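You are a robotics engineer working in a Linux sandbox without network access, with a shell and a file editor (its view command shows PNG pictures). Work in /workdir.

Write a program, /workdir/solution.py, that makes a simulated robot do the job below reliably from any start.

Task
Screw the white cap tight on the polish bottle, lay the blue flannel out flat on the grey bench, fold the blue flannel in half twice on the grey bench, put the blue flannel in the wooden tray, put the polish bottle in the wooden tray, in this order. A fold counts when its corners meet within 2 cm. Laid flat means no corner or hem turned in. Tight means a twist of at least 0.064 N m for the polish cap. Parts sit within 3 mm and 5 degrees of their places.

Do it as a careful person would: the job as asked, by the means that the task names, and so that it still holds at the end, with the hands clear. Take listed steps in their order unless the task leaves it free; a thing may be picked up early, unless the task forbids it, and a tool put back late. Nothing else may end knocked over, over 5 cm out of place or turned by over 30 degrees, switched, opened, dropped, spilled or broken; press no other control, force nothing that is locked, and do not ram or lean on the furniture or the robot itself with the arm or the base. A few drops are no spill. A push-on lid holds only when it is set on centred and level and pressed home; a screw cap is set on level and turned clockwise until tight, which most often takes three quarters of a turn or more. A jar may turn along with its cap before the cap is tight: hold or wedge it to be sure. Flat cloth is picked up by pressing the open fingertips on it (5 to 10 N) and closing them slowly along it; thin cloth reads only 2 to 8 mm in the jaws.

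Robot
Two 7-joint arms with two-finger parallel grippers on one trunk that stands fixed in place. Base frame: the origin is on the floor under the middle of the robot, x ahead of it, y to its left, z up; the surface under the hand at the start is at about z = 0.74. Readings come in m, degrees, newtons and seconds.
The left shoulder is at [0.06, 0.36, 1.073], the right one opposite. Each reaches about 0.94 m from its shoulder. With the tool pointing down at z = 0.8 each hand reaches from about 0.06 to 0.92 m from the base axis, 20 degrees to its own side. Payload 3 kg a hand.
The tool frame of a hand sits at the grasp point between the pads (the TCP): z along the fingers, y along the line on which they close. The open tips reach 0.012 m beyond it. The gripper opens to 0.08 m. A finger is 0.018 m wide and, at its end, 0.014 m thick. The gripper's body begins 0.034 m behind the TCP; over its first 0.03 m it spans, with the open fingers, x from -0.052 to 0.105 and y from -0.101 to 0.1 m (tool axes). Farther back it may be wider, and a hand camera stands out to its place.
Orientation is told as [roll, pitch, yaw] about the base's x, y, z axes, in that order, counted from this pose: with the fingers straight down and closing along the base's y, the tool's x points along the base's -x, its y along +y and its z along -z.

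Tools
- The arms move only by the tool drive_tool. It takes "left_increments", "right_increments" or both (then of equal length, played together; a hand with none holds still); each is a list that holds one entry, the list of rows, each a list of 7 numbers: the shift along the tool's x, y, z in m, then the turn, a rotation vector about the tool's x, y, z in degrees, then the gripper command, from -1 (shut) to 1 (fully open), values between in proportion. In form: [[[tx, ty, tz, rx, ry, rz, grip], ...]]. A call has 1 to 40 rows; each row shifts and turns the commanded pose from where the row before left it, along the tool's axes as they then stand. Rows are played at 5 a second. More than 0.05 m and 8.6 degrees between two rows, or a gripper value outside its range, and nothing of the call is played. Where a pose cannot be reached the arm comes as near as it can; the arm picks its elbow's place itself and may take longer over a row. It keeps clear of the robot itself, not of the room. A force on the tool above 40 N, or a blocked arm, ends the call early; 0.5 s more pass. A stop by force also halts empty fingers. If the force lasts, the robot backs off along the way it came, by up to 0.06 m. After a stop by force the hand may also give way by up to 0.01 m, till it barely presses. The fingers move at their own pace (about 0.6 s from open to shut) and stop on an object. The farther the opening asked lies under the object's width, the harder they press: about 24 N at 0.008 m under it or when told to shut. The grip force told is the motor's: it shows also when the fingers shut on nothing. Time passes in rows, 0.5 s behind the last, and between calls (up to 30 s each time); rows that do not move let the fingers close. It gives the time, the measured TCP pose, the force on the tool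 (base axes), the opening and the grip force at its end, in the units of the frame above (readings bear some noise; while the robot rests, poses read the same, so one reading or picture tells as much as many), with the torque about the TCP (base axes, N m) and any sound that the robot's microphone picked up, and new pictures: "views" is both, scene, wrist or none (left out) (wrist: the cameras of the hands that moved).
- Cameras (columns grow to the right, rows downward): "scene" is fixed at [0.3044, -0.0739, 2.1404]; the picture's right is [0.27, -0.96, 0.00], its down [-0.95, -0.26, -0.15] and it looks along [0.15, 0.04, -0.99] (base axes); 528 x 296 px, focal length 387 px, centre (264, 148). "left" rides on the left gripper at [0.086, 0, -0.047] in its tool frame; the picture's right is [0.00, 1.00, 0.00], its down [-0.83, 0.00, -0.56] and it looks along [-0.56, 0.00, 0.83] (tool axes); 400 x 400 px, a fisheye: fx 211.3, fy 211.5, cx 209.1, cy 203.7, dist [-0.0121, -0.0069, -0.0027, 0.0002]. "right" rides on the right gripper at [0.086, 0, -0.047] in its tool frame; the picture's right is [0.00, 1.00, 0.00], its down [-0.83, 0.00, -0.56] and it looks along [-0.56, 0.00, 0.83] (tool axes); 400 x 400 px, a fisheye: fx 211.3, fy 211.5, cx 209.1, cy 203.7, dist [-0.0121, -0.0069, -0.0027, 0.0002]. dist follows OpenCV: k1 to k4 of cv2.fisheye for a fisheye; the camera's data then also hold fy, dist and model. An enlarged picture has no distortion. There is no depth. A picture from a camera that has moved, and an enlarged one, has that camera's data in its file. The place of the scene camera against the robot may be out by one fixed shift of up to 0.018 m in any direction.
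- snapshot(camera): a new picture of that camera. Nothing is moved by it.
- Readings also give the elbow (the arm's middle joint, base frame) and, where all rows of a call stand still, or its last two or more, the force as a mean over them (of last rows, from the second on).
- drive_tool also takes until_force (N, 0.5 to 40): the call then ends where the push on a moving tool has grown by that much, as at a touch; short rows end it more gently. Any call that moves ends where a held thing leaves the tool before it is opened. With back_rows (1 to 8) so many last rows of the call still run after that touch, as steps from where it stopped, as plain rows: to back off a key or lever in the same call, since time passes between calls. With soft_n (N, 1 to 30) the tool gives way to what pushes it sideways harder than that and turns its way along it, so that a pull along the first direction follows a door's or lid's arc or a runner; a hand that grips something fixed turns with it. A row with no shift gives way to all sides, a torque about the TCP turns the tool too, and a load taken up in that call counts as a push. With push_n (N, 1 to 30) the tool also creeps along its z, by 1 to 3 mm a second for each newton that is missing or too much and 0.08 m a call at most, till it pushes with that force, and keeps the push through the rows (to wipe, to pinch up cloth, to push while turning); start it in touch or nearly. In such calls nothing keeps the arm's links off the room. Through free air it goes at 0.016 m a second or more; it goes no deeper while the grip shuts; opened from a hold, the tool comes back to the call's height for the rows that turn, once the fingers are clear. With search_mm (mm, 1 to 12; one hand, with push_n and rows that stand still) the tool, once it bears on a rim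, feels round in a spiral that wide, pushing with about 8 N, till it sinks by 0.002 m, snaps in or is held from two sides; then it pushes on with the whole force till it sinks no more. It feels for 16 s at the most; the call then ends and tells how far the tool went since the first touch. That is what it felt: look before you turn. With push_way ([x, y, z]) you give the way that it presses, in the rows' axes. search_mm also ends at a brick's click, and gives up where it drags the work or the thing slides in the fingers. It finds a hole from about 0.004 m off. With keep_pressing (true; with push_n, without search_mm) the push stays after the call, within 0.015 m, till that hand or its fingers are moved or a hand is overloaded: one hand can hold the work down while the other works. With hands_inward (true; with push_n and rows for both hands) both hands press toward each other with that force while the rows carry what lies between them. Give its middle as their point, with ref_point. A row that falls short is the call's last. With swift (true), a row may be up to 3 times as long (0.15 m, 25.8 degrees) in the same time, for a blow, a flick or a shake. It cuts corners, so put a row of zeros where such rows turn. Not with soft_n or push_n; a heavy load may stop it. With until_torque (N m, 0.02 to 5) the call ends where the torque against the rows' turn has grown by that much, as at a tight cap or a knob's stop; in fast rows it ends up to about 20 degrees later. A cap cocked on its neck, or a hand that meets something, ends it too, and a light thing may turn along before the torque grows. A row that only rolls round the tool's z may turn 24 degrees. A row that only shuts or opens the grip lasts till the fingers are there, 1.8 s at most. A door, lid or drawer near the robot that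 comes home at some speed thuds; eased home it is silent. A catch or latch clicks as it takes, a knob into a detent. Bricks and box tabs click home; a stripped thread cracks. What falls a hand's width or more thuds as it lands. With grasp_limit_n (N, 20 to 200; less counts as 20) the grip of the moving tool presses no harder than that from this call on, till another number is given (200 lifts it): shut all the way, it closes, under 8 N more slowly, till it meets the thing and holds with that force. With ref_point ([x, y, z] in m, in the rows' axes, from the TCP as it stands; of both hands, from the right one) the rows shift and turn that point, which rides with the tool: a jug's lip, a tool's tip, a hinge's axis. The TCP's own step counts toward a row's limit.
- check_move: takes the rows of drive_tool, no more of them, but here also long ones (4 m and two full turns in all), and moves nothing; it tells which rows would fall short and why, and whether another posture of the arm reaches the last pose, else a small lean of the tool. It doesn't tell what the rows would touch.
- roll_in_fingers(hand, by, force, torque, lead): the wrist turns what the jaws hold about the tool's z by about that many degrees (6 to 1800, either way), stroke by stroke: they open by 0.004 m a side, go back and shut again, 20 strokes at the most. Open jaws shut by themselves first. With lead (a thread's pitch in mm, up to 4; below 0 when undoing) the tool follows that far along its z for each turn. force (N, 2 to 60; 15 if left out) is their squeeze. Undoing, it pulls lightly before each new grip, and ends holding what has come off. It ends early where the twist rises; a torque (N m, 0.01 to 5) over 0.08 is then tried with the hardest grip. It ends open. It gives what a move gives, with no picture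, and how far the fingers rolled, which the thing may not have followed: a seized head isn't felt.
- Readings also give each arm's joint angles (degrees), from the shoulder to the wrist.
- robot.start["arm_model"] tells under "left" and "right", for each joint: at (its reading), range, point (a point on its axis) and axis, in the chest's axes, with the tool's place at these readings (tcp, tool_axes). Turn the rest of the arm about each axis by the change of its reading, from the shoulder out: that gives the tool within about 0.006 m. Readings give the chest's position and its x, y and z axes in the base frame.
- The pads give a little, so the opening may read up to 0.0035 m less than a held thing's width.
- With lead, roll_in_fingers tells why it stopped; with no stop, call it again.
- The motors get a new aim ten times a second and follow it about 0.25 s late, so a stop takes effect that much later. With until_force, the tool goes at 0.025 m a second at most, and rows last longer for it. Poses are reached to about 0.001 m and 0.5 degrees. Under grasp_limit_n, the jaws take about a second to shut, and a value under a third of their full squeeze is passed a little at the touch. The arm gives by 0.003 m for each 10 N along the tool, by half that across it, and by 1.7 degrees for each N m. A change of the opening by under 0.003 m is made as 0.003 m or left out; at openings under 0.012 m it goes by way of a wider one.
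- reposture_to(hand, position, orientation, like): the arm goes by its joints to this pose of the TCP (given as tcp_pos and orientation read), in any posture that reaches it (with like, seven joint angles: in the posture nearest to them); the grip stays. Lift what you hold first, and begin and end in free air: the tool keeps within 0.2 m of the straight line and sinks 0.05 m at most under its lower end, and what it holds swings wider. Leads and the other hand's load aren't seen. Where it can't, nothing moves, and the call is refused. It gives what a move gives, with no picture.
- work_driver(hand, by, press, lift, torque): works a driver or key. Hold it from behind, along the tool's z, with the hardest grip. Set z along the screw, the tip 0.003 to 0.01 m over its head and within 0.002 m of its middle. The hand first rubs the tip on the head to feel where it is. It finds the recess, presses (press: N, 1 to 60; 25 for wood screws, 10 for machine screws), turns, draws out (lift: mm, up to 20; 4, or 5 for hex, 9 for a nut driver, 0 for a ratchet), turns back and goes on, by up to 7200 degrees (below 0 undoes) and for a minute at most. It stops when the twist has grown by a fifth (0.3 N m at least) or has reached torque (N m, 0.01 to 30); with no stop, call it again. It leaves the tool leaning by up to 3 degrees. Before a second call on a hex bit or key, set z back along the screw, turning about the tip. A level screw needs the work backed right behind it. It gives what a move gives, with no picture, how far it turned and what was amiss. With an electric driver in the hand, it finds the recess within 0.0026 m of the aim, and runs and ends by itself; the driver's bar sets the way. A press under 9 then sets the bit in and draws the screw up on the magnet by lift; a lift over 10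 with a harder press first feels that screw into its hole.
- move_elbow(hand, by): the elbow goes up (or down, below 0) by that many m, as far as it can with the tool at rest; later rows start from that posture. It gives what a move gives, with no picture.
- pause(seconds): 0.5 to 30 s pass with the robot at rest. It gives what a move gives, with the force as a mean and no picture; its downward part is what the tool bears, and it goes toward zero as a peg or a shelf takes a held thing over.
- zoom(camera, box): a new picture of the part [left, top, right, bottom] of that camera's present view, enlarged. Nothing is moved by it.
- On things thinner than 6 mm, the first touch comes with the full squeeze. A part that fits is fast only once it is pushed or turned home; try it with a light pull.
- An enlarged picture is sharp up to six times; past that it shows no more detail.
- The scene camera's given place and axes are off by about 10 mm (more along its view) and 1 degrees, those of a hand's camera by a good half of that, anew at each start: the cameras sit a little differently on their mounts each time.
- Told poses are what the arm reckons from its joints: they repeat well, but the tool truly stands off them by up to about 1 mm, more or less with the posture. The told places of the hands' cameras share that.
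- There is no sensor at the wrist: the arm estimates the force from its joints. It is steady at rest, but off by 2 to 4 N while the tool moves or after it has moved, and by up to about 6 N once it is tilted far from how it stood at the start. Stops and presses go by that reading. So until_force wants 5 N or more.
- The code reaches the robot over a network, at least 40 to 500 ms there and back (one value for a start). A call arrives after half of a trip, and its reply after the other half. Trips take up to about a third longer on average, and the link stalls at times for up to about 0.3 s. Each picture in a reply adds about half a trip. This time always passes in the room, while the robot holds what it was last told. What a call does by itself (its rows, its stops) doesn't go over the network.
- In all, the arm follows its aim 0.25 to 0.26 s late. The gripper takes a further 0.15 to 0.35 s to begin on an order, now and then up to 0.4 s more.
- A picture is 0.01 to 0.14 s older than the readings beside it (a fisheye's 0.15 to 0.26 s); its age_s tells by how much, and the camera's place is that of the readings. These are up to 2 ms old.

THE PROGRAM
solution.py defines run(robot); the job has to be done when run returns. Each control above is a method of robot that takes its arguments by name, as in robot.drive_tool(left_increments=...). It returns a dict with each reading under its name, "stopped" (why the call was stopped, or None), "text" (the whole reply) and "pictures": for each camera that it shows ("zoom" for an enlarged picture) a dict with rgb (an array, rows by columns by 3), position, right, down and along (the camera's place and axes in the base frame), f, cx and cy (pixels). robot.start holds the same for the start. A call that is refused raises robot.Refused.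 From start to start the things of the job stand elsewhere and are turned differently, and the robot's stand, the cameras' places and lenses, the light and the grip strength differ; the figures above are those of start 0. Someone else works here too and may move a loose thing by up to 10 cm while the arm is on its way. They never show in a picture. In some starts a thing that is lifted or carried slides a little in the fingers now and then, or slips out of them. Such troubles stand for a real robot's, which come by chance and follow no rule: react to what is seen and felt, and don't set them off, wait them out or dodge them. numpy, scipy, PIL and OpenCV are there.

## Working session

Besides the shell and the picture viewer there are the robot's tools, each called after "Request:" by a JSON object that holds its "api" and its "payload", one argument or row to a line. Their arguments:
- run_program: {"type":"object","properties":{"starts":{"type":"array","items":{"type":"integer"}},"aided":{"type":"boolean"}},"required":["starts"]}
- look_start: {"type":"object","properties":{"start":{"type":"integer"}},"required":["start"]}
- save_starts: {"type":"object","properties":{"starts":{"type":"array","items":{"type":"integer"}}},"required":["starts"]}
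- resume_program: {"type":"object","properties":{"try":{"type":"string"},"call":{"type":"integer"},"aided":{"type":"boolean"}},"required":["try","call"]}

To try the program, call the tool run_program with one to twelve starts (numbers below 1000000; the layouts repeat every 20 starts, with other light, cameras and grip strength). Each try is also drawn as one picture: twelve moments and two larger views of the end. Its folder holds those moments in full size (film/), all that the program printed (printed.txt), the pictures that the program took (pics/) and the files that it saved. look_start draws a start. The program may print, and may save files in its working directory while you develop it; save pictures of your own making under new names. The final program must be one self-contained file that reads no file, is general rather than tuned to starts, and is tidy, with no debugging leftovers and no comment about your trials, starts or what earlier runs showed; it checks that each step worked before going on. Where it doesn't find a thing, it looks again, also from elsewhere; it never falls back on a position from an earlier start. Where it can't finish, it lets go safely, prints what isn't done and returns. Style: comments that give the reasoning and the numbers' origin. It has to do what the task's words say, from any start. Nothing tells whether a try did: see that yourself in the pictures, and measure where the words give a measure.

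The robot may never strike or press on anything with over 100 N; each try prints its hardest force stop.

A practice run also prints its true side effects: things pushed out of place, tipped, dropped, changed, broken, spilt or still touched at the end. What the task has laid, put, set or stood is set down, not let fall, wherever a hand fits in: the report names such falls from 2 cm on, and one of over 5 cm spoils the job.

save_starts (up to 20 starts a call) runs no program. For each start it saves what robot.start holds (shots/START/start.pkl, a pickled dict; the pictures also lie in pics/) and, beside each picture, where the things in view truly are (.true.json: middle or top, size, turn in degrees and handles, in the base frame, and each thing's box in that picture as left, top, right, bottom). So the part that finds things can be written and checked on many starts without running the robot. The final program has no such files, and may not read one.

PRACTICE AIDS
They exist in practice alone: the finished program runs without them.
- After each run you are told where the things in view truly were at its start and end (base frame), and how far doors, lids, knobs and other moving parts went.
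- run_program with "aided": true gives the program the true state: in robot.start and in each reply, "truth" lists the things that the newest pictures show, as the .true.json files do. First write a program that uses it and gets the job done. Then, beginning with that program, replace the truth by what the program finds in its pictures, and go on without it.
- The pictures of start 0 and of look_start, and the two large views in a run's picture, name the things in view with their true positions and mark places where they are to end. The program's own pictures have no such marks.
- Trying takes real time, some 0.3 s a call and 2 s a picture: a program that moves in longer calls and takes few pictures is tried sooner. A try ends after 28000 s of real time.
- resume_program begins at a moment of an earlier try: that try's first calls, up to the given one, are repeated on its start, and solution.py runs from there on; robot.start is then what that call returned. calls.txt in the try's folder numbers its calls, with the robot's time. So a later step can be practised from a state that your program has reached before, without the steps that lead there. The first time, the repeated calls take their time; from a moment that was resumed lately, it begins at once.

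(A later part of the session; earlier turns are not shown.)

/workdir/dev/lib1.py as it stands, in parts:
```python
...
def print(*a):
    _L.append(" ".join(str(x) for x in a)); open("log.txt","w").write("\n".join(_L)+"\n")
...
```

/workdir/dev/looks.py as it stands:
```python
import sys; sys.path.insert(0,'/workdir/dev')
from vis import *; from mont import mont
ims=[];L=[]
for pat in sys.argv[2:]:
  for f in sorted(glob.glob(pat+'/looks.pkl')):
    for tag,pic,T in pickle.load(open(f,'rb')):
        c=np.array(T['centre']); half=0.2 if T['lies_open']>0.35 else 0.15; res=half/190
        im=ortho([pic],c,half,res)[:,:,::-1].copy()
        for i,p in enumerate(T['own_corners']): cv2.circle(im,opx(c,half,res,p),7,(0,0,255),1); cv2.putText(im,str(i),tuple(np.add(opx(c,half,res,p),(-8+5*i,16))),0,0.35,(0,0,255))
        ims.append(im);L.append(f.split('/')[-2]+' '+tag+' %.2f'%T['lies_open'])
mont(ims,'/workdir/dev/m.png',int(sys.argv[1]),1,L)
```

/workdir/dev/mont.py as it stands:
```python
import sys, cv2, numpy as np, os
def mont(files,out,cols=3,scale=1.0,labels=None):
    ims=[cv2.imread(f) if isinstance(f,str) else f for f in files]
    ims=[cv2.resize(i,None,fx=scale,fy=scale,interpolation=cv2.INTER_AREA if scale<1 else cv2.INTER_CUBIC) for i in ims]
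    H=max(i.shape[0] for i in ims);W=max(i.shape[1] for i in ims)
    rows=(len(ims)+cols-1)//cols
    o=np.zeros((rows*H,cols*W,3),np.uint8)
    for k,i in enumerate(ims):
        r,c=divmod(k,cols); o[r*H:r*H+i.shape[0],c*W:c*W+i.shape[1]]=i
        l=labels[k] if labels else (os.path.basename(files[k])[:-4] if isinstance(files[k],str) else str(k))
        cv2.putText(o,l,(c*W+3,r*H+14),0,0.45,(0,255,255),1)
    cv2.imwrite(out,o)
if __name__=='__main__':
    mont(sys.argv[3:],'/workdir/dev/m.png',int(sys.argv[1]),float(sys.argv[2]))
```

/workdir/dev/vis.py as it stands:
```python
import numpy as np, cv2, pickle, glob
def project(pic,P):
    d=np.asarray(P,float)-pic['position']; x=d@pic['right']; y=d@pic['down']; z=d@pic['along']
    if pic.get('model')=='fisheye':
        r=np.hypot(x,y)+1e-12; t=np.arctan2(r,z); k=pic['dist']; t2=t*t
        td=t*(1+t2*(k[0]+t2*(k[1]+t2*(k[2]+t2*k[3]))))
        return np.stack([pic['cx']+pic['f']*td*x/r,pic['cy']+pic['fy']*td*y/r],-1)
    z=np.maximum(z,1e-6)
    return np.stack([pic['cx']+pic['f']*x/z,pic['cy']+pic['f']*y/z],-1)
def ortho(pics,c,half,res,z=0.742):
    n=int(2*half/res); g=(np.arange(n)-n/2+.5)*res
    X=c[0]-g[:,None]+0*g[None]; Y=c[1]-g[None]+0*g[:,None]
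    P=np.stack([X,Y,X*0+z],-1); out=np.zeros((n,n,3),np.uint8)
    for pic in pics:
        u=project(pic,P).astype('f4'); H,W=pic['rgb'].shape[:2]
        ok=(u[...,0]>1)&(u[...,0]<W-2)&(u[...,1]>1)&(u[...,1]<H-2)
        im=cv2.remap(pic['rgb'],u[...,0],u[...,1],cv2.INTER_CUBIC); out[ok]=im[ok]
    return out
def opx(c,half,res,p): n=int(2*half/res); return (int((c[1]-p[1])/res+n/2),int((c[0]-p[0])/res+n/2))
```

```bash
cd /workdir; python3 -c "
import pickle
d=pickle.load(open('shots/0/start.pkl','rb'))
import pprint
pprint.pprint(d['arm_model'],width=200,compact=True)
print(d['text'][:1500])
for s in range(20):
    d=pickle.load(open(f'shots/{s}/start.pkl','rb')); print(s,d['left_tcp_pos'],d['left_orientation'],d['right_tcp_pos'],d['right_orientation'],d['chest position'])
"; grep -h "meet" runs/012_start5/printed.txt | head -3
```

```text
{'left': {'at': [19.71, 18.29, 3.66, 99.49, -1.3, 62.28, 23.79],
          'axis': [[0.0, 0.0, -1.0], [0.3373, 0.9414, 0.0], [-0.2955, 0.1059, -0.9495], [0.3937, 0.919, -0.0201], [-0.8098, 0.357, 0.4656], [0.4034, 0.915, 0.0], [0.0004, -0.0002, 1.0]],
          'point': [[0.06, 0.36, 0.0], [0.06, 0.36, 0.0], [0.1534, 0.3265, 0.3], [0.2252, 0.2952, 0.2742], [0.572, 0.1443, 0.1684], [0.572, 0.1443, 0.1684], [0.6525, 0.1089, 0.0614]],
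          'range': [[-164.0, 164.0], [-99.0, 99.0], [-164.0, 164.0], [6.0, 174.0], [-164.0, 164.0], [-33.0, 179.0], [-209.0, 119.0]],
          'slides': [False, False, False, False, False, False, False],
          'tcp': [0.6525, 0.1089, -0.0386],
          'tool_axes': [[-1.0, 0.0, 0.0004], [0.0, 1.0, 0.0002], [-0.0004, 0.0002, -1.0]]},
 'right': {'at': [-1.3, -24.06, -0.86, 137.62, -0.42, 66.53, -1.96],
           'axis': [[0.0, 0.0, 1.0], [0.0227, 0.9997, 0.0], [-0.4076, 0.0092, 0.9131], [0.0364, 0.9993, 0.0061], [0.9161, -0.0309, -0.3997], [0.0334, 0.9994, -0.0007], [-0.0017, -0.0006, -1.0]],
           'point': [[0.06, -0.36, 0.0], [0.06, -0.36, 0.0], [-0.0688, -0.3571, 0.2885], [0.0065, -0.36, 0.3222], [0.3912, -0.3736, 0.2443], [0.3912, -0.3736, 0.2443], [0.479, -0.3766, 0.1372]],
           'range': [[-164.0, 164.0], [-99.0, 99.0], [-164.0, 164.0], [6.0, 174.0], [-164.0, 164.0], [-33.0, 179.0], [-209.0, 119.0]],
           'slides': [False, False, False, False, False, False, False],
           'tcp': [0.4788, -0.3766, 0.0372],
           'tool_axes': [[-1.0, -0.0008, 0.0017], [-0.0008, 1.0, -0.0006], [-0.0017, -0.0006, -1.0]]}}
time_s: 0.0
left_tcp_pos: [0.6523, 0.1092, 1.0344]
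left_orientation: [0.0, 0.0, 0.0]
left_contact_force: [0.0, 0.0, 0.0]
left_ft_torque: [0.0, 0.0, 0.0]
left_width: 0.0799
left_grasp_force: 0.0
left_joint angles: [19.7, 18.3, 3.7, 99.5, -1.3, 62.3, 23.8]
left_elbow: [0.225, 0.2951, 1.3469]
right_tcp_pos: [0.479, -0.3764, 1.1101]
right_orientation: [0.0, 0.1, 0.1]
right_contact_force: [0.0, 0.0, 0.0]
right_ft_torque: [0.0, 0.0, 0.0]
right_width: 0.0799
right_grasp_force: 0.0
right_joint angles: [-1.3, -24.1, -0.9, 137.6, -0.4, 66.5, -2.0]
right_elbow: [0.007, -0.3599, 1.3949]
chest position: [-0.0, -0.0, 1.0731]
chest axes: [[1.0, 0.0004, 0.0], [-0.0004, 1.0, 0.0], [0.0, 0.0, 1.0]]
0 [0.6523, 0.1092, 1.0344] [0.0, 0.0, 0.0] [0.479, -0.3764, 1.1101] [0.0, 0.1, 0.1] [-0.0, -0.0, 1.0731]
1 [0.6639, 0.1655, 1.106] [0.0, 0.1, 0.0] [0.5421, -0.245, 1.0239] [0.0, 0.0, 0.1] [-0.0002, -0.0, 1.0731]
2 [0.5072, 0.2208, 1.0683] [0.0, 0.0, 0.1] [0.5133, -0.3218, 1.0339] [0.0, 0.0, 0.2] [0.0, -0.0, 1.0729]
3 [0.5068, 0.3024, 1.0876] [0.0, 0.0, 0.0] [0.5257, -0.2034, 1.0744] [0.0, 0.0, -0.1] [0.0001, 0.0001, 1.0729]
4 [0.481, 0.0658, 1.0442] [-0.1, -0.1, 0.0] [0.533, -0.3042, 1.123] [0.0, 0.0, 0.1] [-0.0, -0.0, 1.073]
5 [0.4918, 0.2717, 1.1068] [0.0, 0.1, 0.1] [0.646, -0.1647, 1.0221] [0.0, 0.0, 0.1] [0.0002, -0.0, 1.0731]
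6 [0.5256, -0.0012, 1.123] [0.0, -0.1, 0.1] [0.4196, -0.3119, 1.1114] [0.0, 0.0, 0.1] [0.0, 0.0, 1.0731]
7 [0.585, 0.1845, 1.1209] [0.0, 0.0, 0.0] [0.5668, -0.3714, 1.0423] [0.0, 0.0, 0.1] [-0.0001, -0.0001, 1.0729]
8 [0.4716, 0.421, 1.1156] [0.0, 0.0, -0.1] [0.4094, -0.0378, 1.1097] [0.1, -0.1, 0.0] [0.0002, 0.0002, 1.0732]
9 [0.5737, 0.2378, 1.0595] [0.0, 0.0, 0.0] [0.6077, -0.2755, 1.0534] [0.0, 0.0, 0.0] [0.0002, 0.0001, 1.0731]
10 [0.4782, 0.0825, 1.0564] [0.0, 0.0, 0.0] [0.519, -0.3531, 1.0442] [0.0, 0.0, 0.0] [-0.0001, -0.0, 1.0731]
11 [0.5995, 0.1965, 1.0703] [0.0, 0.1, -0.1] [0.5226, -0.2549, 1.0495] [0.0, 0.0, 0.0] [-0.0, -0.0, 1.073]
12 [0.5355, 0.1903, 1.0442] [0.0, 0.0, 0.2] [0.5635, -0.2707, 1.0259] [0.0, 0.0, 0.1] [0.0, 0.0, 1.0732]
13 [0.4984, 0.2764, 1.1242] [0.0, 0.0, 0.0] [0.5543, -0.1331, 1.1156] [0.0, 0.0, 0.1] [0.0, 0.0002, 1.0728]
14 [0.5427, 0.1342, 1.0453] [0.0, 0.0, 0.0] [0.609, -0.292, 1.0393] [-0.1, 0.1, 0.0] [-0.0002, 0.0001, 1.0729]
15 [0.4374, 0.2708, 1.0398] [0.0, 0.0, 0.0] [0.5126, -0.22, 1.0323] [0.0, 0.1, 0.0] [-0.0, -0.0001, 1.0728]
16 [0.606, 0.1572, 1.1181] [0.0, 0.0, 0.1] [0.4321, -0.3863, 1.0651] [0.0, 0.0, 0.1] [0.0002, -0.0, 1.073]
17 [0.4078, 0.0474, 1.0873] [0.0, 0.0, 0.1] [0.4547, -0.3113, 1.0513] [0.0, 0.1, 0.1] [0.0, -0.0001, 1.0729]
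18 [0.5972, 0.2378, 1.0808] [0.0, 0.0, 0.0] [0.5891, -0.247, 1.0637] [0.0, 0.0, 0.1] [0.0, -0.0, 1.0729]
19 [0.6202, 0.1408, 1.1239] [0.0, 0.0, 0.1] [0.5071, -0.3755, 1.1223] [0.0, 0.0, 0.1] [-0.0001, -0.0, 1.0731]
```

```bash
cd /workdir; cat > dev/lib2.py <<'E'
import numpy as np, time, pickle, json, cv2
from scipy.spatial.transform import Rotation as Rot
_L=[]
def print(*a):
    _L.append(" ".join(str(x) for x in a)); open("log.txt","w").write("\n".join(_L)+"\n")
R0=np.diag([-1.,1,-1]); ZT=0.74
SH={'left':np.array([.06,.36,1.073]),'right':np.array([.06,-.36,1.073])}
def unit(v): v=np.array(v,float); return v/np.linalg.norm(v)
def ang(d): return float(np.degrees(np.arctan2(d[1],d[0])))
def dirv(a): return np.array([np.cos(np.radians(a)),np.sin(np.radians(a))])
def wrap(a): return (a+180)%360-180
def G(w): return w/0.04-1
def pose(xy,z,yaw,lean=(0,0)): return np.array([xy[0],xy[1],z,yaw,lean[0],lean[1]],float)
def axes(q): return (Rot.from_rotvec([q[5],-q[4],0],degrees=True)*Rot.from_euler('z',q[3],degrees=True)).as_matrix()@R0
def read(r,h,near):
    M=Rot.from_euler('xyz',r[h+'_orientation'],degrees=True); f=M.apply([0,0,-1.]); s=np.hypot(f[0],f[1])
    lean=f[:2]/max(s,1e-9)*np.degrees(np.arctan2(s,-f[2]))
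    yaw=(Rot.from_rotvec([lean[1],-lean[0],0],degrees=True).inv()*M).as_rotvec(degrees=True)[2]
    return np.array([*r[h+'_tcp_pos'],near+wrap(yaw-near),*lean])
def stretch(h,q):
    R=axes(q); v=q[:3]-0.2104*R[:,2]-SH[h]; a=v@R[:,2]; b=np.sqrt(max(0,v@v-a*a)); return np.hypot(a,b-0.088)
def reach(h,q,lim=0.705):
    d=unit((q[:3]-SH[h])[:2]); q=q.copy(); l0=q[4:].copy()
    for t in range(0,46):
        q[4:]=l0+t*d
        if stretch(h,q)<=lim: break
    return q
def az(h,xy): return ang(np.array(xy[:2])-SH[h][:2])
def fit_yaw(h,xy,yaw):
    mid=az(h,xy)+(-45 if h=='left' else 45); return mid+wrap(yaw-mid)
class A:
    def __init__(s,robot,yaw={'left':0,'right':0}):
        s.r=robot; s.last=robot.start; s.T={}; s.see(robot.start); s.D=[]
        s.grip={h:min(1,s.last[h+'_width']/0.04-1+0.003) if s.last[h+'_grasp_force']<3 else -1 for h in SH}
        s.q={}
        for h in SH:
            j=s.last[h+'_joint angles'][6]*(1 if h=='left' else -1)
            s.q[h]=read(s.last,h,az(h,s.last[h+'_tcp_pos'])+j)
    def see(s,r):
        for t in r.get('truth') or []: s.T[t['name']]=t
    def rows(s,paths,step,turn):
        cur={h:(s.q[h],s.grip[h]) for h in paths}; rows={h:[] for h in paths}; seq={h:[s.q[h]] for h in paths}
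        for k in range(max(len(v) for v in paths.values())):
            tg={}
            for h,v in paths.items():
                w=v[min(k,len(v)-1)]; q,g=w if isinstance(w,tuple) else (w,None)
                tg[h]=(cur[h][0] if q is None else q,cur[h][1] if g is None else g)
            d={h:tg[h][0]-cur[h][0] for h in paths}
            n=int(max(1,*[np.ceil(max(np.linalg.norm(v[:3])/step,np.linalg.norm(v[3:])/turn)) for v in d.values()]))
            for h in paths:
                for i in range(n):
                    a,b=seq[h][-1],cur[h][0]+d[h]*(i+1)/n; Ra=axes(a); seq[h].append(b)
                    rows[h].append([float(v) for v in [*(Ra.T@(b[:3]-a[:3])),*Rot.from_matrix(Ra.T@axes(b)).as_rotvec(degrees=True),tg[h][1]]])
            cur=tg
        return rows,seq
    def check(s,**paths):
        rows,_=s.rows(paths,0.15,25)
        r=s.r.check_move(**{h+'_increments':[rows[h]] for h in paths}); return r
    def move(s,step=0.045,turn=7.5,tag='',views=None,hold=0,opts={},**paths):
        rows,seq=s.rows(paths,step,turn)
        for h in paths: s.grip[h]=rows[h][-1][6]; rows[h]+=[[0,0,0,0,0,0,float(s.grip[h])]]*hold; seq[h]+=[seq[h][-1]]*hold
        N=len(next(iter(rows.values()))); t=time.time(); t0=s.last['time_s']
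        for i in range(0,N,40):
            kw=dict(opts)
            if views and i+40>=N: kw['views']=views
            r=s.r.drive_tool(**{h+'_increments':[rows[h][i:i+40]] for h in paths},**kw); s.last=r; s.see(r)
            for h in paths: s.q[h]=read(r,h,az(h,r[h+'_tcp_pos'])+r[h+'_joint angles'][6]*(1 if h=='left' else -1))
            if r['stopped'] or 'out of reach' in r['text']: break
        ex=' | '.join(l for l in r['text'].split('\n') if not l.startswith(('left_','right_','chest','time_s','left joints','right joints','stopped')))
        print(tag,'t',r['time_s'],'sim %.1f real %.0f'%(r['time_s']-t0,time.time()-t),*['%s %s %s err%s w%.4f F%s'%(h[0],np.round(seq[h][-1][:3],3).tolist(),np.round(seq[h][-1][3:]).astype(int).tolist(),np.round(1000*(s.q[h]-seq[h][-1])[:3]).astype(int).tolist(),r[h+'_width'],r[h+'_contact_force']) for h in paths],(r['stopped'] or '')[:70],ex[:200])
        return r
    def at(s,h,dz=0,dxy=(0,0)): q=s.q[h].copy(); q[2]+=dz; q[:2]+=dxy; return q
    def cloth(s,tag=''):
        f=s.T['blue flannel']; C=np.array(f['own_corners'])
        print('S',tag,C.tolist(),f['lies_open'],f['top_z'],'sides',[round(float(np.linalg.norm(C[i]-C[(i+1)%4])),3) for i in range(4)]); return C
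    def look(s,c,tag):
        y=s.q['right'][3]; y=0 if abs(y)<90 else 180; sg=1 if y==0 else -1
        s.move(tag='look',left=[pose([0.4,0.2],1.0,s.q['left'][3])],right=[(pose([c[0]+0.03*sg,c[1]],1.06,y,(-13*sg,0)),1)])
        z=s.r.zoom(camera='right',box=[90,10,330,250]); s.see(z); s.D.append((tag,z['pictures']['zoom'],s.T['blue flannel'])); pickle.dump(s.D,open('looks.pkl','wb')); return s.cloth(tag)
    def pinch(s,w=0.04,push=7,n=8,top=0.86,views='wrist',**P):
        def up(q,z): q=q.copy(); q[2]=z; return q
        s.move(tag='above',**{h:[(up(q,top),G(w)),up(q,0.775),up(q,q[2]+0.002)] for h,q in P.items()})
        return s.move(tag='pinch',opts=dict(push_n=push),views=views,**{h:[None]*3+[(None,G(w*(1-(i+1)/n))) for i in range(n)]+[(None,-1)] for h in P})
E
cat dev/lib2.py - > solution.py <<'E'
def run(robot):
    a=A(robot); T=a.T
    a.move(left=[pose([0.35,0.3],1.05,0)],right=[pose([0.4,-0.55],1.05,0)],views='both')
    f=T['blue flannel']; C=np.array(f['own_corners']); c=np.array(f['centre'])
    bench=np.array(T['grey bench']['top']); tray=np.array(T['care tray']['top']); front=bench[0]-0.435
    L=0.31; ins=0.032; e=ins/2**.5
    yl=tray[1]-0.165
    d=unit((c-C[3])[:2]); p=C[3,:2]+ins*d
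    q=reach('left',pose(p,0.755,fit_yaw('left',p,ang(d))))
    a.pinch(left=q)
    to=p+0.13*dirv(115)
    a.move(tag='drag',step=0.02,left=[a.at('left',0.03),pose(to,0.80,-60)],views='scene'); C=a.cloth('dragged')
    c=np.array(T['blue flannel']['centre'])
    d=dirv(ang((C[3]-C[2])[:2])+35); p=C[2,:2]+ins*d
    q=reach('right',pose(p,0.755,fit_yaw('right',p,ang(d))))
    a.pinch(right=q)
    Y={'left':yl-e,'right':yl-L+e}; YAW={'left':-135,'right':135}
    H=ZT+L+0.03; x0=max(front-0.01,0.28)
    P={h:a.q[h].copy() for h in SH}
    a.move(tag='lift',step=0.03,views='both',**{h:[a.at(h,0.08),pose((P[h][:2]+[x0,Y[h]])/2,1.0,(P[h][3]+YAW[h])/2),pose([x0,Y[h]],H,YAW[h])] for h in SH}); a.cloth('hang')
    xe=front+0.03+L-e
    pts=[(x0,H-0.08),(x0+0.06,H-0.11),(xe-0.05,0.79),(xe,0.765)]
    def Q(h,x,z):
        q=reach(h,pose([x,Y[h]],z,YAW[h]))
        return q
    if stretch('left',pose([xe,Y['left']],0.765,0))>0.73: YAW['left']=az('left',[xe,Y['left']])-170
    a.move(tag='lay',step=0.025,views='both',**{h:[Q(h,x,z) for x,z in pts] for h in SH}); a.cloth('laid')
    a.move(tag='open',**{h:[(None,G(0.035))]*4+[a.at(h,0.1)] for h in SH})
    C=a.look([xe-L/2,yl-L/2],'flat')
E
```

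```text
(no output)
```

Request:
{"api": "run_program", "payload": {
  "starts": [2,5,9,12,14,18],
  "aided": true
}}

```text
start 2: the program ran to its end; ended at 46 s after 11 calls; force stops 0; side effects: none; picture: runs/013_start2/film.png
truly, at the start (base frame, m): polish bottle middle [0.516, -0.016, 0.792], turned 176.0 degrees; polish cap middle [0.501, 0.063, 0.748], turned 168.0 degrees; blue flannel middle [0.626, -0.328, 0.762], its own corners [[0.529, -0.381, 0.741], [0.64, -0.357, 0.741], [0.775, -0.292, 0.741], [0.554, -0.227, 0.741]], 30% lying open; grey bench top [0.795, 0.168, 0.74], turned -90.0 degrees; care tray top [0.748, 0.082, 0.745], turned -91.0 degrees; white power plug middle [0.513, 0.231, 0.745], turned -168.0 degrees; black power plug middle [0.563, 0.238, 0.745], turned -170.0 degrees; orange patch plug middle [0.463, 0.272, 0.746], turned -160.0 degrees; white power lead middle [0.513, 0.34, 0.742]; orange patch lead middle [0.463, 0.375, 0.743]; blue patch plug middle [0.413, 0.355, 0.746], turned -162.0 degrees; black power lead middle [0.563, 0.39, 0.742]; white power plug middle [0.513, 0.449, 0.745], turned -167.0 degrees; orange patch plug middle [0.463, 0.478, 0.746], turned -160.0 degrees; wooden tray middle [0.748, 0.082, 0.752], turned -91.0 degrees; black power plug middle [0.513, 0.528, 0.745], turned -170.0 degrees
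truly, at the end (base frame, m): polish bottle middle [0.516, -0.016, 0.792], turned 176.0 degrees; polish cap middle [0.501, 0.063, 0.748], turned 168.0 degrees; blue flannel middle [0.55, -0.217, 0.75], its own corners [[0.396, -0.206, 0.744], [0.445, -0.335, 0.741], [0.71, -0.371, 0.742], [0.714, -0.072, 0.749]], 62% lying open; grey bench top [0.795, 0.168, 0.74], turned -90.0 degrees; care tray top [0.748, 0.082, 0.745], turned -91.0 degrees; orange patch plug middle [0.463, 0.272, 0.746], turned -160.0 degrees; white power plug middle [0.513, 0.231, 0.745], turned -168.0 degrees; blue patch plug middle [0.413, 0.355, 0.746], turned -162.0 degrees; black power plug middle [0.563, 0.238, 0.745], turned -170.0 degrees; white power lead middle [0.513, 0.34, 0.742]; orange patch lead middle [0.463, 0.375, 0.743]; black power lead middle [0.563, 0.39, 0.742]; orange patch plug middle [0.463, 0.478, 0.746], turned -160.0 degrees; white power plug middle [0.513, 0.449, 0.745], turned -167.0 degrees; blue patch lead middle [0.413, 0.535, 0.743]; black power plug middle [0.513, 0.528, 0.745], turned -170.0 degrees

start 5: the program ran to its end; ended at 42 s after 11 calls; force stops 0; side effects: none; picture: runs/013_start5/film.png
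truly, at the start (base frame, m): polish bottle middle [0.4, 0.237, 0.792], turned 36.0 degrees; polish cap middle [0.41, 0.013, 0.748], turned 6.0 degrees; blue flannel middle [0.506, -0.22, 0.761], its own corners [[0.414, -0.228, 0.741], [0.495, -0.26, 0.741], [0.653, -0.213, 0.742], [0.443, -0.087, 0.741]], 26% lying open; grey bench top [0.695, 0.268, 0.74], turned -90.0 degrees; care tray top [0.633, 0.154, 0.745], turned -90.0 degrees; black power plug middle [0.463, 0.338, 0.745], turned -170.0 degrees; white power plug middle [0.413, 0.331, 0.745], turned -168.0 degrees; orange patch plug middle [0.363, 0.372, 0.746], turned -160.0 degrees; wooden tray middle [0.633, 0.154, 0.752], turned -90.0 degrees; white power lead middle [0.413, 0.44, 0.742]; black power lead middle [0.463, 0.49, 0.742]; orange patch lead middle [0.363, 0.475, 0.743]; string stock case middle [1.025, -0.225, 0.8], turned -96.0 degrees; blue patch plug middle [0.313, 0.455, 0.746], turned -162.0 degrees
truly, at the end (base frame, m): polish bottle middle [0.4, 0.237, 0.792], turned 36.0 degrees; polish cap middle [0.41, 0.013, 0.748], turned 6.0 degrees; blue flannel middle [0.424, -0.166, 0.747], its own corners [[0.229, -0.069, 0.741], [0.285, -0.293, 0.745], [0.608, -0.317, 0.746], [0.608, -0.01, 0.748]], 79% lying open; grey bench top [0.695, 0.268, 0.74], turned -90.0 degrees; care tray top [0.633, 0.154, 0.745], turned -90.0 degrees; white power plug middle [0.413, 0.331, 0.745], turned -168.0 degrees; black power plug middle [0.463, 0.338, 0.745], turned -170.0 degrees; orange patch plug middle [0.363, 0.372, 0.746], turned -160.0 degrees; wooden tray middle [0.633, 0.154, 0.752], turned -90.0 degrees; white power lead middle [0.413, 0.44, 0.742]; blue patch plug middle [0.313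, 0.455, 0.746], turned -162.0 degrees; orange patch lead middle [0.363, 0.475, 0.743]; black power lead middle [0.463, 0.49, 0.742]; white power plug middle [0.413, 0.549, 0.745], turned -167.0 degrees

start 9: the program ran to its end; ended at 44 s after 11 calls; force stops 0; side effects: none; picture: runs/013_start9/film.png
truly, at the start (base frame, m): polish bottle middle [0.487, 0.132, 0.792], turned -23.0 degrees; polish cap middle [0.476, 0.044, 0.748], turned -137.0 degrees; blue flannel middle [0.569, -0.316, 0.759], its own corners [[0.478, -0.305, 0.741], [0.571, -0.332, 0.741], [0.723, -0.343, 0.741], [0.52, -0.197, 0.744]], 30% lying open; grey bench top [0.795, 0.168, 0.74], turned -90.0 degrees; care tray top [0.721, 0.029, 0.745], turned -92.0 degrees; black power plug middle [0.563, 0.238, 0.745], turned -170.0 degrees; white power plug middle [0.513, 0.231, 0.745], turned -168.0 degrees; orange patch plug middle [0.463, 0.272, 0.746], turned -160.0 degrees; white power lead middle [0.513, 0.34, 0.742]; black power lead middle [0.563, 0.39, 0.742]; orange patch lead middle [0.463, 0.375, 0.743]; blue patch plug middle [0.413, 0.355, 0.746], turned -162.0 degrees; white power plug middle [0.513, 0.449, 0.745], turned -167.0 degrees; wooden tray middle [0.721, 0.029, 0.752], turned -92.0 degrees; orange patch plug middle [0.463, 0.478, 0.746], turned -160.0 degrees; black power plug middle [0.513, 0.528, 0.745], turned -170.0 degrees
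truly, at the end (base frame, m): polish bottle middle [0.487, 0.132, 0.792], turned -23.0 degrees; polish cap middle [0.476, 0.044, 0.748], turned -137.0 degrees; blue flannel middle [0.513, -0.286, 0.74], its own corners [[0.346, -0.12, 0.709], [0.342, -0.434, 0.706], [0.702, -0.448, 0.751], [0.697, -0.151, 0.766]], 89% lying open; grey bench top [0.795, 0.168, 0.74], turned -90.0 degrees; care tray top [0.721, 0.029, 0.745], turned -92.0 degrees; orange patch plug middle [0.463, 0.272, 0.746], turned -160.0 degrees; white power plug middle [0.513, 0.231, 0.745], turned -168.0 degrees; blue patch plug middle [0.413, 0.355, 0.746], turned -162.0 degrees; black power plug middle [0.563, 0.238, 0.745], turned -170.0 degrees; white power lead middle [0.513, 0.34, 0.742]; orange patch lead middle [0.463, 0.375, 0.743]; black power lead middle [0.563, 0.39, 0.742]; orange patch plug middle [0.463, 0.478, 0.746], turned -160.0 degrees; white power plug middle [0.513, 0.449, 0.745], turned -167.0 degrees; blue patch lead middle [0.413, 0.535, 0.743]; wooden tray middle [0.721, 0.029, 0.752], turned -92.0 degrees

start 12: the program ran to its end; ended at 41 s after 11 calls; force stops 0; side effects: none; picture: runs/013_start12/film.png
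truly, at the start (base frame, m): polish bottle middle [0.501, 0.05, 0.792], turned -123.0 degrees; polish cap middle [0.529, -0.101, 0.748], turned -112.0 degrees; blue flannel middle [0.675, -0.376, 0.76], its own corners [[0.578, -0.386, 0.741], [0.66, -0.435, 0.752], [0.844, -0.366, 0.741], [0.605, -0.249, 0.741]], 31% lying open; grey bench top [0.845, 0.118, 0.74], turned -90.0 degrees; care tray top [0.751, 0.013, 0.745], turned -85.0 degrees; white power plug middle [0.563, 0.181, 0.745], turned -168.0 degrees; orange patch plug middle [0.513, 0.222, 0.746], turned -160.0 degrees; black power plug middle [0.613, 0.188, 0.745], turned -170.0 degrees; white power lead middle [0.563, 0.29, 0.742]; blue patch plug middle [0.463, 0.305, 0.746], turned -162.0 degrees; orange patch lead middle [0.513, 0.325, 0.743]; black power lead middle [0.613, 0.34, 0.742]; white power plug middle [0.563, 0.399, 0.745], turned -167.0 degrees; orange patch plug middle [0.513, 0.428, 0.746], turned -160.0 degrees; wooden tray middle [0.751, 0.013, 0.752], turned -85.0 degrees; black power plug middle [0.563, 0.478, 0.745], turned -170.0 degrees
truly, at the end (base frame, m): polish bottle middle [0.501, 0.05, 0.792], turned -123.0 degrees; polish cap middle [0.529, -0.101, 0.748], turned -112.0 degrees; blue flannel middle [0.514, -0.43, 0.752], its own corners [[0.512, -0.411, 0.741], [0.385, -0.459, 0.741], [0.75, -0.463, 0.744], [0.504, -0.419, 0.742]], 29% lying open; grey bench top [0.845, 0.118, 0.74], turned -90.0 degrees; care tray top [0.751, 0.013, 0.745], turned -85.0 degrees; orange patch plug middle [0.513, 0.222, 0.746], turned -160.0 degrees; blue patch plug middle [0.463, 0.305, 0.746], turned -162.0 degrees; white power plug middle [0.563, 0.181, 0.745], turned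 -168.0 degrees; orange patch lead middle [0.513, 0.325, 0.743]; white power lead middle [0.563, 0.29, 0.742]; black power plug middle [0.613, 0.188, 0.745], turned -170.0 degrees; orange patch plug middle [0.513, 0.428, 0.746], turned -160.0 degrees; black power lead middle [0.613, 0.34, 0.742]; white power plug middle [0.563, 0.399, 0.745], turned -167.0 degrees; blue patch lead middle [0.463, 0.485, 0.743]; black power plug middle [0.563, 0.478, 0.745], turned -170.0 degrees

start 14: the program ran to its end; ended at 40 s after 11 calls; force stops 0; side effects: none; picture: runs/013_start14/film.png
truly, at the start (base frame, m): polish bottle middle [0.339, -0.012, 0.792], turned -171.0 degrees; polish cap middle [0.35, 0.172, 0.748], turned 135.0 degrees; blue flannel middle [0.538, -0.293, 0.763], its own corners [[0.432, -0.298, 0.742], [0.521, -0.297, 0.741], [0.703, -0.276, 0.741], [0.468, -0.177, 0.741]], 30% lying open; grey bench top [0.695, 0.168, 0.74], turned -90.0 degrees; care tray top [0.559, 0.051, 0.745], turned -82.0 degrees; wooden tray middle [0.559, 0.051, 0.752], turned -82.0 degrees; black power plug middle [0.463, 0.238, 0.745], turned -170.0 degrees; white power plug middle [0.413, 0.231, 0.745], turned -168.0 degrees; orange patch plug middle [0.363, 0.272, 0.746], turned -160.0 degrees; white power lead middle [0.413, 0.34, 0.742]; black power lead middle [0.463, 0.39, 0.742]; orange patch lead middle [0.363, 0.375, 0.743]; blue patch plug middle [0.313, 0.355, 0.746], turned -162.0 degrees
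truly, at the end (base frame, m): polish bottle middle [0.339, -0.012, 0.792], turned -171.0 degrees; polish cap middle [0.35, 0.172, 0.748], turned 135.0 degrees; blue flannel middle [0.426, -0.38, 0.755], its own corners [[0.464, -0.304, 0.742], [0.465, -0.477, 0.741], [0.589, -0.434, 0.741], [0.36, -0.267, 0.75]], 24% lying open; grey bench top [0.695, 0.168, 0.74], turned -90.0 degrees; care tray top [0.559, 0.051, 0.745], turned -82.0 degrees; white power plug middle [0.413, 0.231, 0.745], turned -168.0 degrees; black power plug middle [0.463, 0.238, 0.745], turned -170.0 degrees; orange patch plug middle [0.363, 0.272, 0.746], turned -160.0 degrees; white power lead middle [0.413, 0.34, 0.742]; orange patch lead middle [0.363, 0.375, 0.743]; blue patch plug middle [0.313, 0.355, 0.746], turned -162.0 degrees; black power lead middle [0.463, 0.39, 0.742]; wooden tray middle [0.559, 0.051, 0.752], turned -82.0 degrees; white power plug middle [0.413, 0.449, 0.745], turned -167.0 degrees; orange patch plug middle [0.363, 0.478, 0.746], turned -160.0 degrees; black power plug middle [0.413, 0.528, 0.745], turned -170.0 degrees

start 18: the program ran to its end; ended at 46 s after 11 calls; force stops 0; side effects: none; picture: runs/013_start18/film.png
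truly, at the start (base frame, m): polish bottle middle [0.486, 0.027, 0.792], turned 108.0 degrees; polish cap middle [0.472, 0.155, 0.748], turned -35.0 degrees; blue flannel middle [0.658, -0.278, 0.761], its own corners [[0.556, -0.257, 0.741], [0.629, -0.322, 0.745], [0.807, -0.307, 0.741], [0.613, -0.148, 0.741]], 30% lying open; grey bench top [0.795, 0.168, 0.74], turned -90.0 degrees; care tray top [0.728, 0.034, 0.745], turned -91.0 degrees; black power plug middle [0.563, 0.238, 0.745], turned -170.0 degrees; white power plug middle [0.513, 0.231, 0.745], turned -168.0 degrees; orange patch plug middle [0.463, 0.272, 0.746], turned -160.0 degrees; white power lead middle [0.513, 0.34, 0.742]; black power lead middle [0.563, 0.39, 0.742]; orange patch lead middle [0.463, 0.375, 0.743]; blue patch plug middle [0.413, 0.355, 0.746], turned -162.0 degrees; white power plug middle [0.513, 0.449, 0.745], turned -167.0 degrees; wooden tray middle [0.728, 0.034, 0.752], turned -91.0 degrees; orange patch plug middle [0.463, 0.478, 0.746], turned -160.0 degrees; pedalboard middle [0.706, 0.535, 0.78], turned -90.0 degrees
truly, at the end (base frame, m): polish bottle middle [0.486, 0.027, 0.792], turned 108.0 degrees; polish cap middle [0.472, 0.155, 0.748], turned -35.0 degrees; blue flannel middle [0.513, -0.279, 0.739], its own corners [[0.342, -0.117, 0.707], [0.34, -0.432, 0.71], [0.7, -0.434, 0.747], [0.71, -0.133, 0.747]], 89% lying open; grey bench top [0.795, 0.168, 0.74], turned -90.0 degrees; care tray top [0.728, 0.034, 0.745], turned -91.0 degrees; orange patch plug middle [0.463, 0.272, 0.746], turned -160.0 degrees; white power plug middle [0.513, 0.231, 0.745], turned -168.0 degrees; blue patch plug middle [0.413, 0.355, 0.746], turned -162.0 degrees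; black power plug middle [0.563, 0.238, 0.745], turned -170.0 degrees; white power lead middle [0.513, 0.34, 0.742]; orange patch lead middle [0.463, 0.375, 0.743]; black power lead middle [0.563, 0.39, 0.742]; white power plug middle [0.513, 0.449, 0.745], turned -167.0 degrees; orange patch plug middle [0.463, 0.478, 0.746], turned -160.0 degrees; blue patch lead middle [0.413, 0.535, 0.743]; black power plug middle [0.513, 0.528, 0.745], turned -170.0 degrees
```

```bash
cd /workdir; for s in 2 9 12 14; do echo == $s; cat runs/013_start$s/log.txt | cut -c1-230 | sed -n '3p;5p;7,12p;14,20p'; done; python3 dev/looks.py 3 'runs/013*'
```

```text
== 2
pinch t 10.8 sim 3.8 real 20 l [0.57, -0.253, 0.757] [-55, 3, -4] err[1, -1, -3] w0.0024 F[0.3, 0.0, 7.1]  
S dragged [[0.528, -0.381, 0.743], [0.639, -0.349, 0.741], [0.738, -0.195, 0.741], [0.476, -0.112, 0.777]] 0.4 0.799 sides [0.116, 0.183, 0.277, 0.276]
pinch t 25.9 sim 4.0 real 17 r [0.709, -0.207, 0.756] [197, 0, 0] err[1, 0, -1] w0.0024 F[-1.2, 0.4, 8.9]  
lift t 28.3 sim 2.4 real 14 l [0.35, -0.106, 1.08] [-135, 0, 0] err[168, -29, -224] w0.0024 F[-0.4, 0.8, -1.1] r [0.35, -0.37, 1.08] [135, 0, 0] err[359, 163, -249] w0.0024 F[1.9, 0.5, 0.2]  left hand out of reach, approached as f
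S hang [[0.535, -0.37, 0.755], [0.639, -0.35, 0.741], [0.738, -0.194, 0.821], [0.476, -0.11, 0.837]] 0.38 0.859 sides [0.107, 0.201, 0.276, 0.279]
lay t 37.1 sim 8.8 real 56 l [0.677, -0.106, 0.765] [-135, 0, 0] err[-4, -10, 3] w0.0024 F[-2.4, -15.5, 0.2] r [0.677, -0.37, 0.765] [135, 0, 0] err[-1, 9, 2] w0.0024 F[0.9, 17.4, -0.1]  
S laid [[0.395, -0.206, 0.744], [0.445, -0.335, 0.742], [0.705, -0.376, 0.763], [0.706, -0.081, 0.746]] 0.56 0.787 sides [0.138, 0.264, 0.295, 0.335]
open t 42.3 sim 5.2 real 19 l [0.673, -0.116, 0.868] [-136, 0, -1] err[3, 8, -3] w0.0352 F[0.0, 0.4, 0.5] r [0.676, -0.361, 0.867] [135, 0, 1] err[1, -8, -1] w0.0356 F[-0.2, 0.6, 1.0]  
S flat [[0.396, -0.206, 0.744], [0.445, -0.335, 0.741], [0.71, -0.371, 0.742], [0.714, -0.072, 0.749]] 0.62 0.786 sides [0.138, 0.267, 0.299, 0.345]
== 9
pinch t 11.4 sim 5.1 real 25 l [0.531, -0.226, 0.757] [-67, 0, 0] err[1, 0, -3] w0.0085 F[0.3, -0.2, 7.2]  
S dragged [[0.477, -0.306, 0.741], [0.565, -0.321, 0.741], [0.726, -0.226, 0.741], [0.469, -0.086, 0.797]] 0.41 0.801 sides [0.089, 0.187, 0.298, 0.227]
pinch t 28.7 sim 8.6 real 37 r [0.694, -0.232, 0.756] [186, 0, 0] err[1, 1, -2] w0.0035 F[-0.8, 1.4, 7.1]  
lift t 33.3 sim 4.6 real 29 l [0.35, -0.159, 1.08] [-135, 0, 0] err[1, -1, -1] w0.0085 F[0.4, -0.7, -0.6] r [0.35, -0.423, 1.08] [135, 0, 0] err[0, 0, -1] w0.0025 F[-0.8, 1.6, -0.1]  
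S hang [[0.322, -0.145, 0.739], [0.297, -0.384, 0.735], [0.379, -0.438, 1.076], [0.372, -0.146, 1.064]] 0.13 1.078 sides [0.24, 0.355, 0.292, 0.329]
lay t 38.6 sim 5.3 real 30 l [0.677, -0.159, 0.765] [-135, 5, -5] err[0, -1, 1] w0.0085 F[0.3, 0.3, -1.1] r [0.677, -0.423, 0.765] [135, 0, 0] err[0, 2, 1] w0.0025 F[-2.4, 0.4, 0.8]  
S laid [[0.338, -0.118, 0.72], [0.344, -0.434, 0.708], [0.706, -0.436, 0.762], [0.699, -0.146, 0.753]] 0.85 0.765 sides [0.316, 0.366, 0.29, 0.364]
open t 41.3 sim 2.7 real 10 l [0.677, -0.16, 0.866] [-135, 5, -5] err[-1, 0, 0] w0.0355 F[0.6, -0.2, -0.1] r [0.677, -0.422, 0.866] [135, 0, 0] err[-1, -1, 0] w0.0345 F[-2.0, 1.7, 0.6]  
S flat [[0.346, -0.12, 0.709], [0.342, -0.434, 0.706], [0.702, -0.448, 0.751], [0.697, -0.151, 0.766]] 0.89 0.766 sides [0.314, 0.363, 0.297, 0.357]
== 12
pinch t 9.9 sim 3.4 real 15 l [0.618, -0.279, 0.758] [-61, 15, -17] err[1, -1, -2] w0.0000 F[-0.3, 1.3, 7.7]  
S dragged [[0.578, -0.386, 0.741], [0.659, -0.435, 0.752], [0.844, -0.366, 0.742], [0.61, -0.24, 0.741]] 0.31 0.799 sides [0.095, 0.198, 0.266, 0.149]
pinch t 22.9 sim 4.4 real 20 r [0.812, -0.372, 0.757] [187, 0, 0] err[1, 1, -4] w0.0020 F[0.8, 0.5, 7.7]  
lift t 27.8 sim 4.9 real 30 l [0.4, -0.175, 1.08] [-135, 0, 0] err[1, 1, 2] w0.0000 F[2.6, -1.1, -0.1] r [0.4, -0.439, 1.08] [135, 0, 0] err[-1, -1, -4] w0.0018 F[-0.5, -0.2, -0.8]  
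S hang [[0.502, -0.415, 0.741], [0.377, -0.443, 0.743], [0.423, -0.461, 1.073], [0.439, -0.422, 0.778]] 0.13 1.083 sides [0.128, 0.334, 0.298, 0.073]
lay t 34.1 sim 6.3 real 39 l [0.727, -0.175, 0.765] [-209, 20, -16] err[0, 0, -1] w0.0000 F[1.2, 1.3, 1.3] r [0.727, -0.439, 0.765] [135, 0, 0] err[0, 2, 0] w0.0018 F[-1.1, -0.6, -0.1]  
S laid [[0.512, -0.411, 0.741], [0.386, -0.459, 0.741], [0.75, -0.46, 0.762], [0.505, -0.419, 0.742]] 0.28 0.782 sides [0.135, 0.365, 0.249, 0.011]
open t 36.7 sim 2.6 real 8 l [0.727, -0.174, 0.864] [-209, 19, -16] err[-1, 0, 0] w0.0350 F[-0.5, 0.1, 0.2] r [0.728, -0.438, 0.865] [135, 0, 0] err[0, 0, 0] w0.0349 F[-0.6, 0.2, -0.5]  
S flat [[0.512, -0.411, 0.741], [0.385, -0.459, 0.741], [0.75, -0.463, 0.744], [0.504, -0.419, 0.742]] 0.29 0.782 sides [0.136, 0.365, 0.25, 0.011]
== 14
pinch t 11.8 sim 5.0 real 23 l [0.485, -0.204, 0.758] [-59, 0, 0] err[1, -1, -4] w0.0000 F[1.5, -0.6, 6.1]  
S dragged [[0.432, -0.298, 0.742], [0.521, -0.297, 0.741], [0.704, -0.274, 0.741], [0.452, -0.186, 0.741]] 0.3 0.814 sides [0.089, 0.184, 0.267, 0.114]
pinch t 25.8 sim 4.6 real 20 r [0.672, -0.282, 0.758] [196, 0, 0] err[2, 0, -4] w0.0020 F[-1.1, -1.0, 7.0]  
lift t 27.0 sim 1.2 real 9 l [0.28, -0.137, 1.08] [-135, 0, 0] err[202, -61, -282] w0.0000 F[-1.1, 0.9, -1.7] r [0.28, -0.401, 1.08] [135, 0, 0] err[392, 119, -304] w0.0018 F[1.8, -0.2, -1.0]  left hand out of reach, approached as
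S hang [[0.431, -0.298, 0.742], [0.521, -0.297, 0.741], [0.705, -0.276, 0.774], [0.455, -0.181, 0.741]] 0.29 0.813 sides [0.09, 0.188, 0.269, 0.119]
lay t 35.3 sim 8.3 real 57 l [0.577, -0.137, 0.765] [-135, 0, 0] err[0, -1, 0] w0.0000 F[1.3, -0.5, -1.3] r [0.577, -0.401, 0.765] [135, 0, 0] err[-1, -1, -1] w0.0018 F[-0.7, -0.8, -1.2]  
S laid [[0.464, -0.304, 0.742], [0.465, -0.477, 0.741], [0.594, -0.428, 0.76], [0.36, -0.266, 0.747]] 0.24 0.799 sides [0.173, 0.139, 0.285, 0.111]
open t 38.0 sim 2.7 real 12 l [0.577, -0.137, 0.865] [-135, 0, 0] err[-1, 0, -1] w0.0350 F[1.4, 2.1, -0.7] r [0.576, -0.402, 0.864] [135, 0, 0] err[0, 0, 0] w0.0349 F[0.1, -1.3, -1.1]  
S flat [[0.464, -0.304, 0.742], [0.465, -0.477, 0.741], [0.589, -0.434, 0.741], [0.36, -0.267, 0.75]] 0.24 0.798 sides [0.173, 0.131, 0.284, 0.111]
```

View /workdir/dev/m.png

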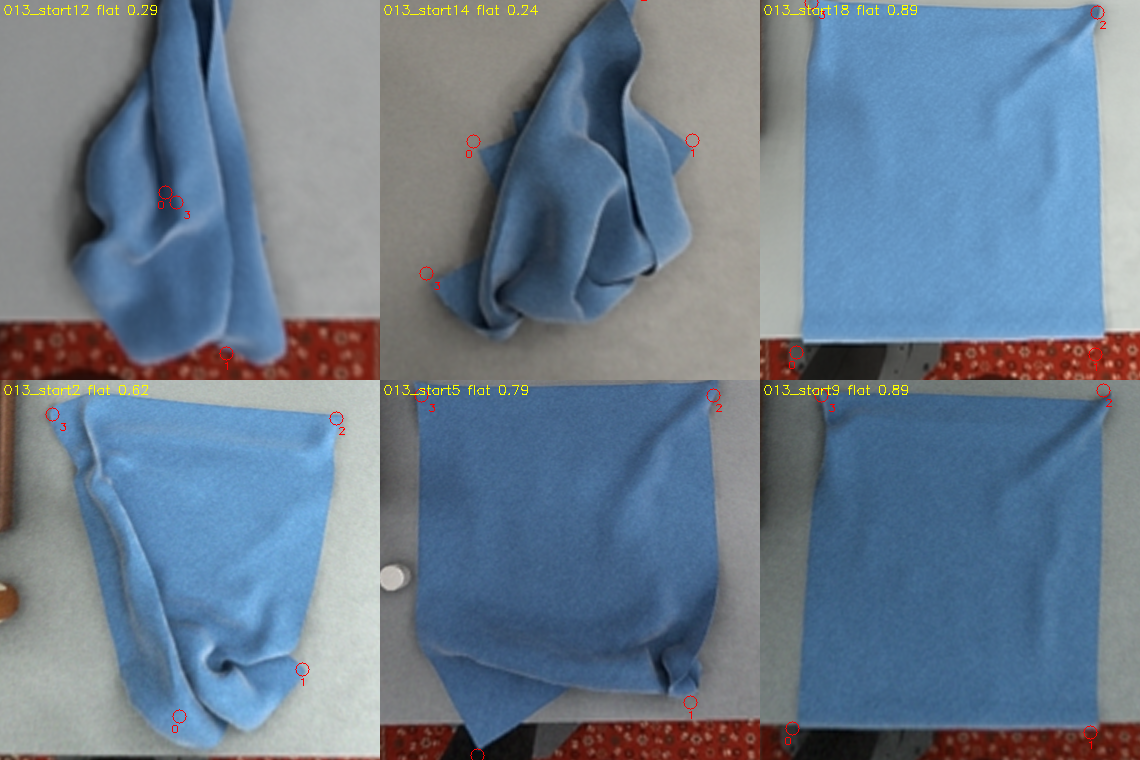

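```bash
cd /workdir; ls runs/013_start14/pics | head -20 | tr '\n' ' '; python3 dev/mont.py 4 0.8 runs/013_start{12,14,2,9}/pics/003_left.png runs/013_start{12,14,2,9}/pics/006_right.png; grep -h "would meet" runs/013_*/log.txt | cut -c200-420
```

```text
000_left.json 000_left.png 000_right.json 000_right.png 000_scene.json 000_scene.png 001_left.json 001_left.png 001_right.json 001_right.png 001_scene.json 001_scene.png 003_left.json 003_left.png 005_scene.json 005_scene.png 008_right.json 008_right.png 009_left.json 009_left.png and out of reach, approached as far as the arm can: row 1 (row 1: the arm would meet the other arm; short by 0.008 m and 0.0 degrees)
d out of reach, approached as far as the arm can: row 3 (row 3: the arm would meet the other arm; short by 0.019 m and 0.0 degrees)[ WARN:0@0.020] global loadsave.cpp:275 findDecoder imread_('runs/013_start2/pics/003_left.png'): can't open/read file: check file path/integrity
[ WARN:0@0.026] global loadsave.cpp:275 findDecoder imread_('runs/013_start12/pics/006_right.png'): can't open/read file: check file path/integrity
[ WARN:0@0.026] global loadsave.cpp:275 findDecoder imread_('runs/013_start14/pics/006_right.png'): can't open/read file: check file path/integrity
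[ WARN:0@0.026] global loadsave.cpp:275 findDecoder imread_('runs/013_start2/pics/006_right.png'): can't open/read file: check file path/integrity
[ WARN:0@0.026] global loadsave.cpp:275 findDecoder imread_('runs/013_start9/pics/006_right.png'): can't open/read file: check file path/integrity
Traceback (most recent call last):
  File "/workdir/dev/mont.py", line 14, in <module>
    mont(sys.argv[3:],'/workdir/dev/m.png',int(sys.argv[1]),float(sys.argv[2]))
    ~~~~^^^^^^^^^^^^^^^^^^^^^^^^^^^^^^^^^^^^^^^^^^^^^^^^^^^^^^^^^^^^^^^^^^^^^^^
  File "/workdir/dev/mont.py", line 4, in mont
    ims=[cv2.resize(i,None,fx=scale,fy=scale,interpolation=cv2.INTER_AREA if scale<1 else cv2.INTER_CUBIC) for i in ims]
         ~~~~~~~~~~^^^^^^^^^^^^^^^^^^^^^^^^^^^^^^^^^^^^^^^^^^^^^^^^^^^^^^^^^^^^^^^^^^^^^^^^^^^^^^^^^^^^^^^
cv2.error: OpenCV(4.12.0) /io/opencv/modules/imgproc/src/resize.cpp:4208: error: (-215:Assertion failed) !ssize.empty() in function 'resize'
```

View /workdir/dev/m.png

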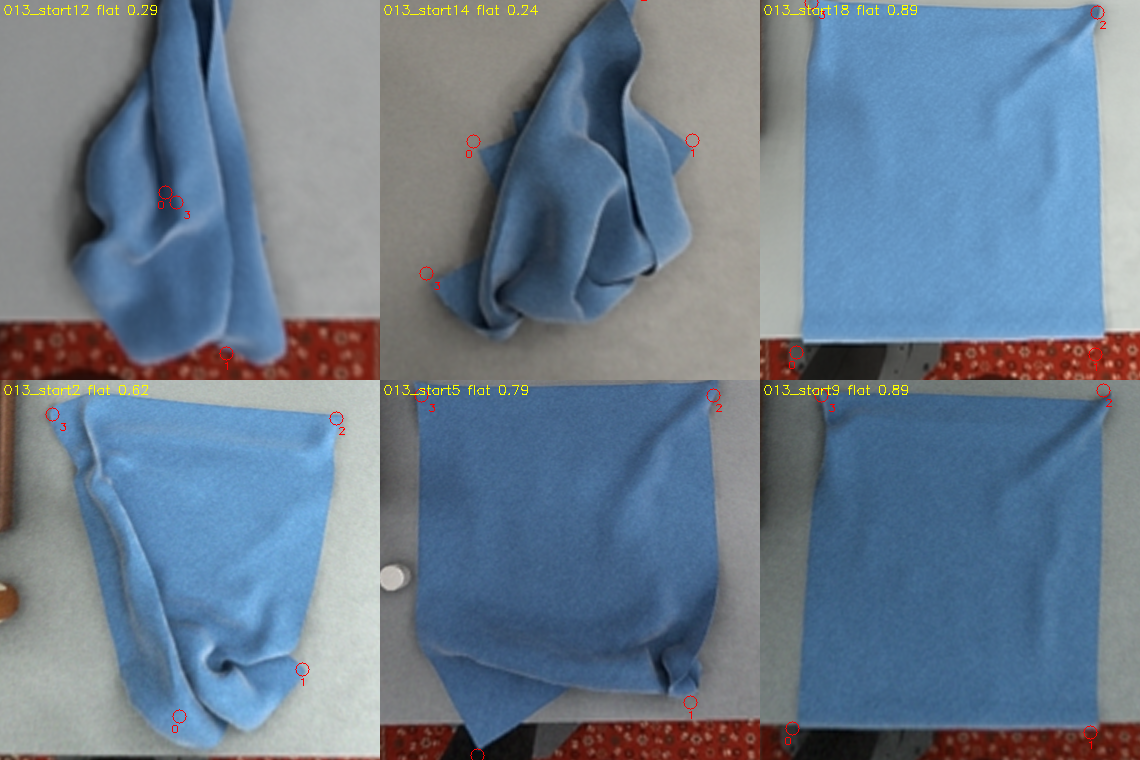

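```bash
cd /workdir; L=""; R=""; for s in 12 14 2 9; do L="$L $(ls runs/013_start$s/pics/*_left.png | sed -n 3p)"; R="$R $(ls runs/013_start$s/pics/*_right.png | sed -n 3p)"; done; python3 dev/mont.py 4 0.8 $L $R
```

```text
(no output)
```

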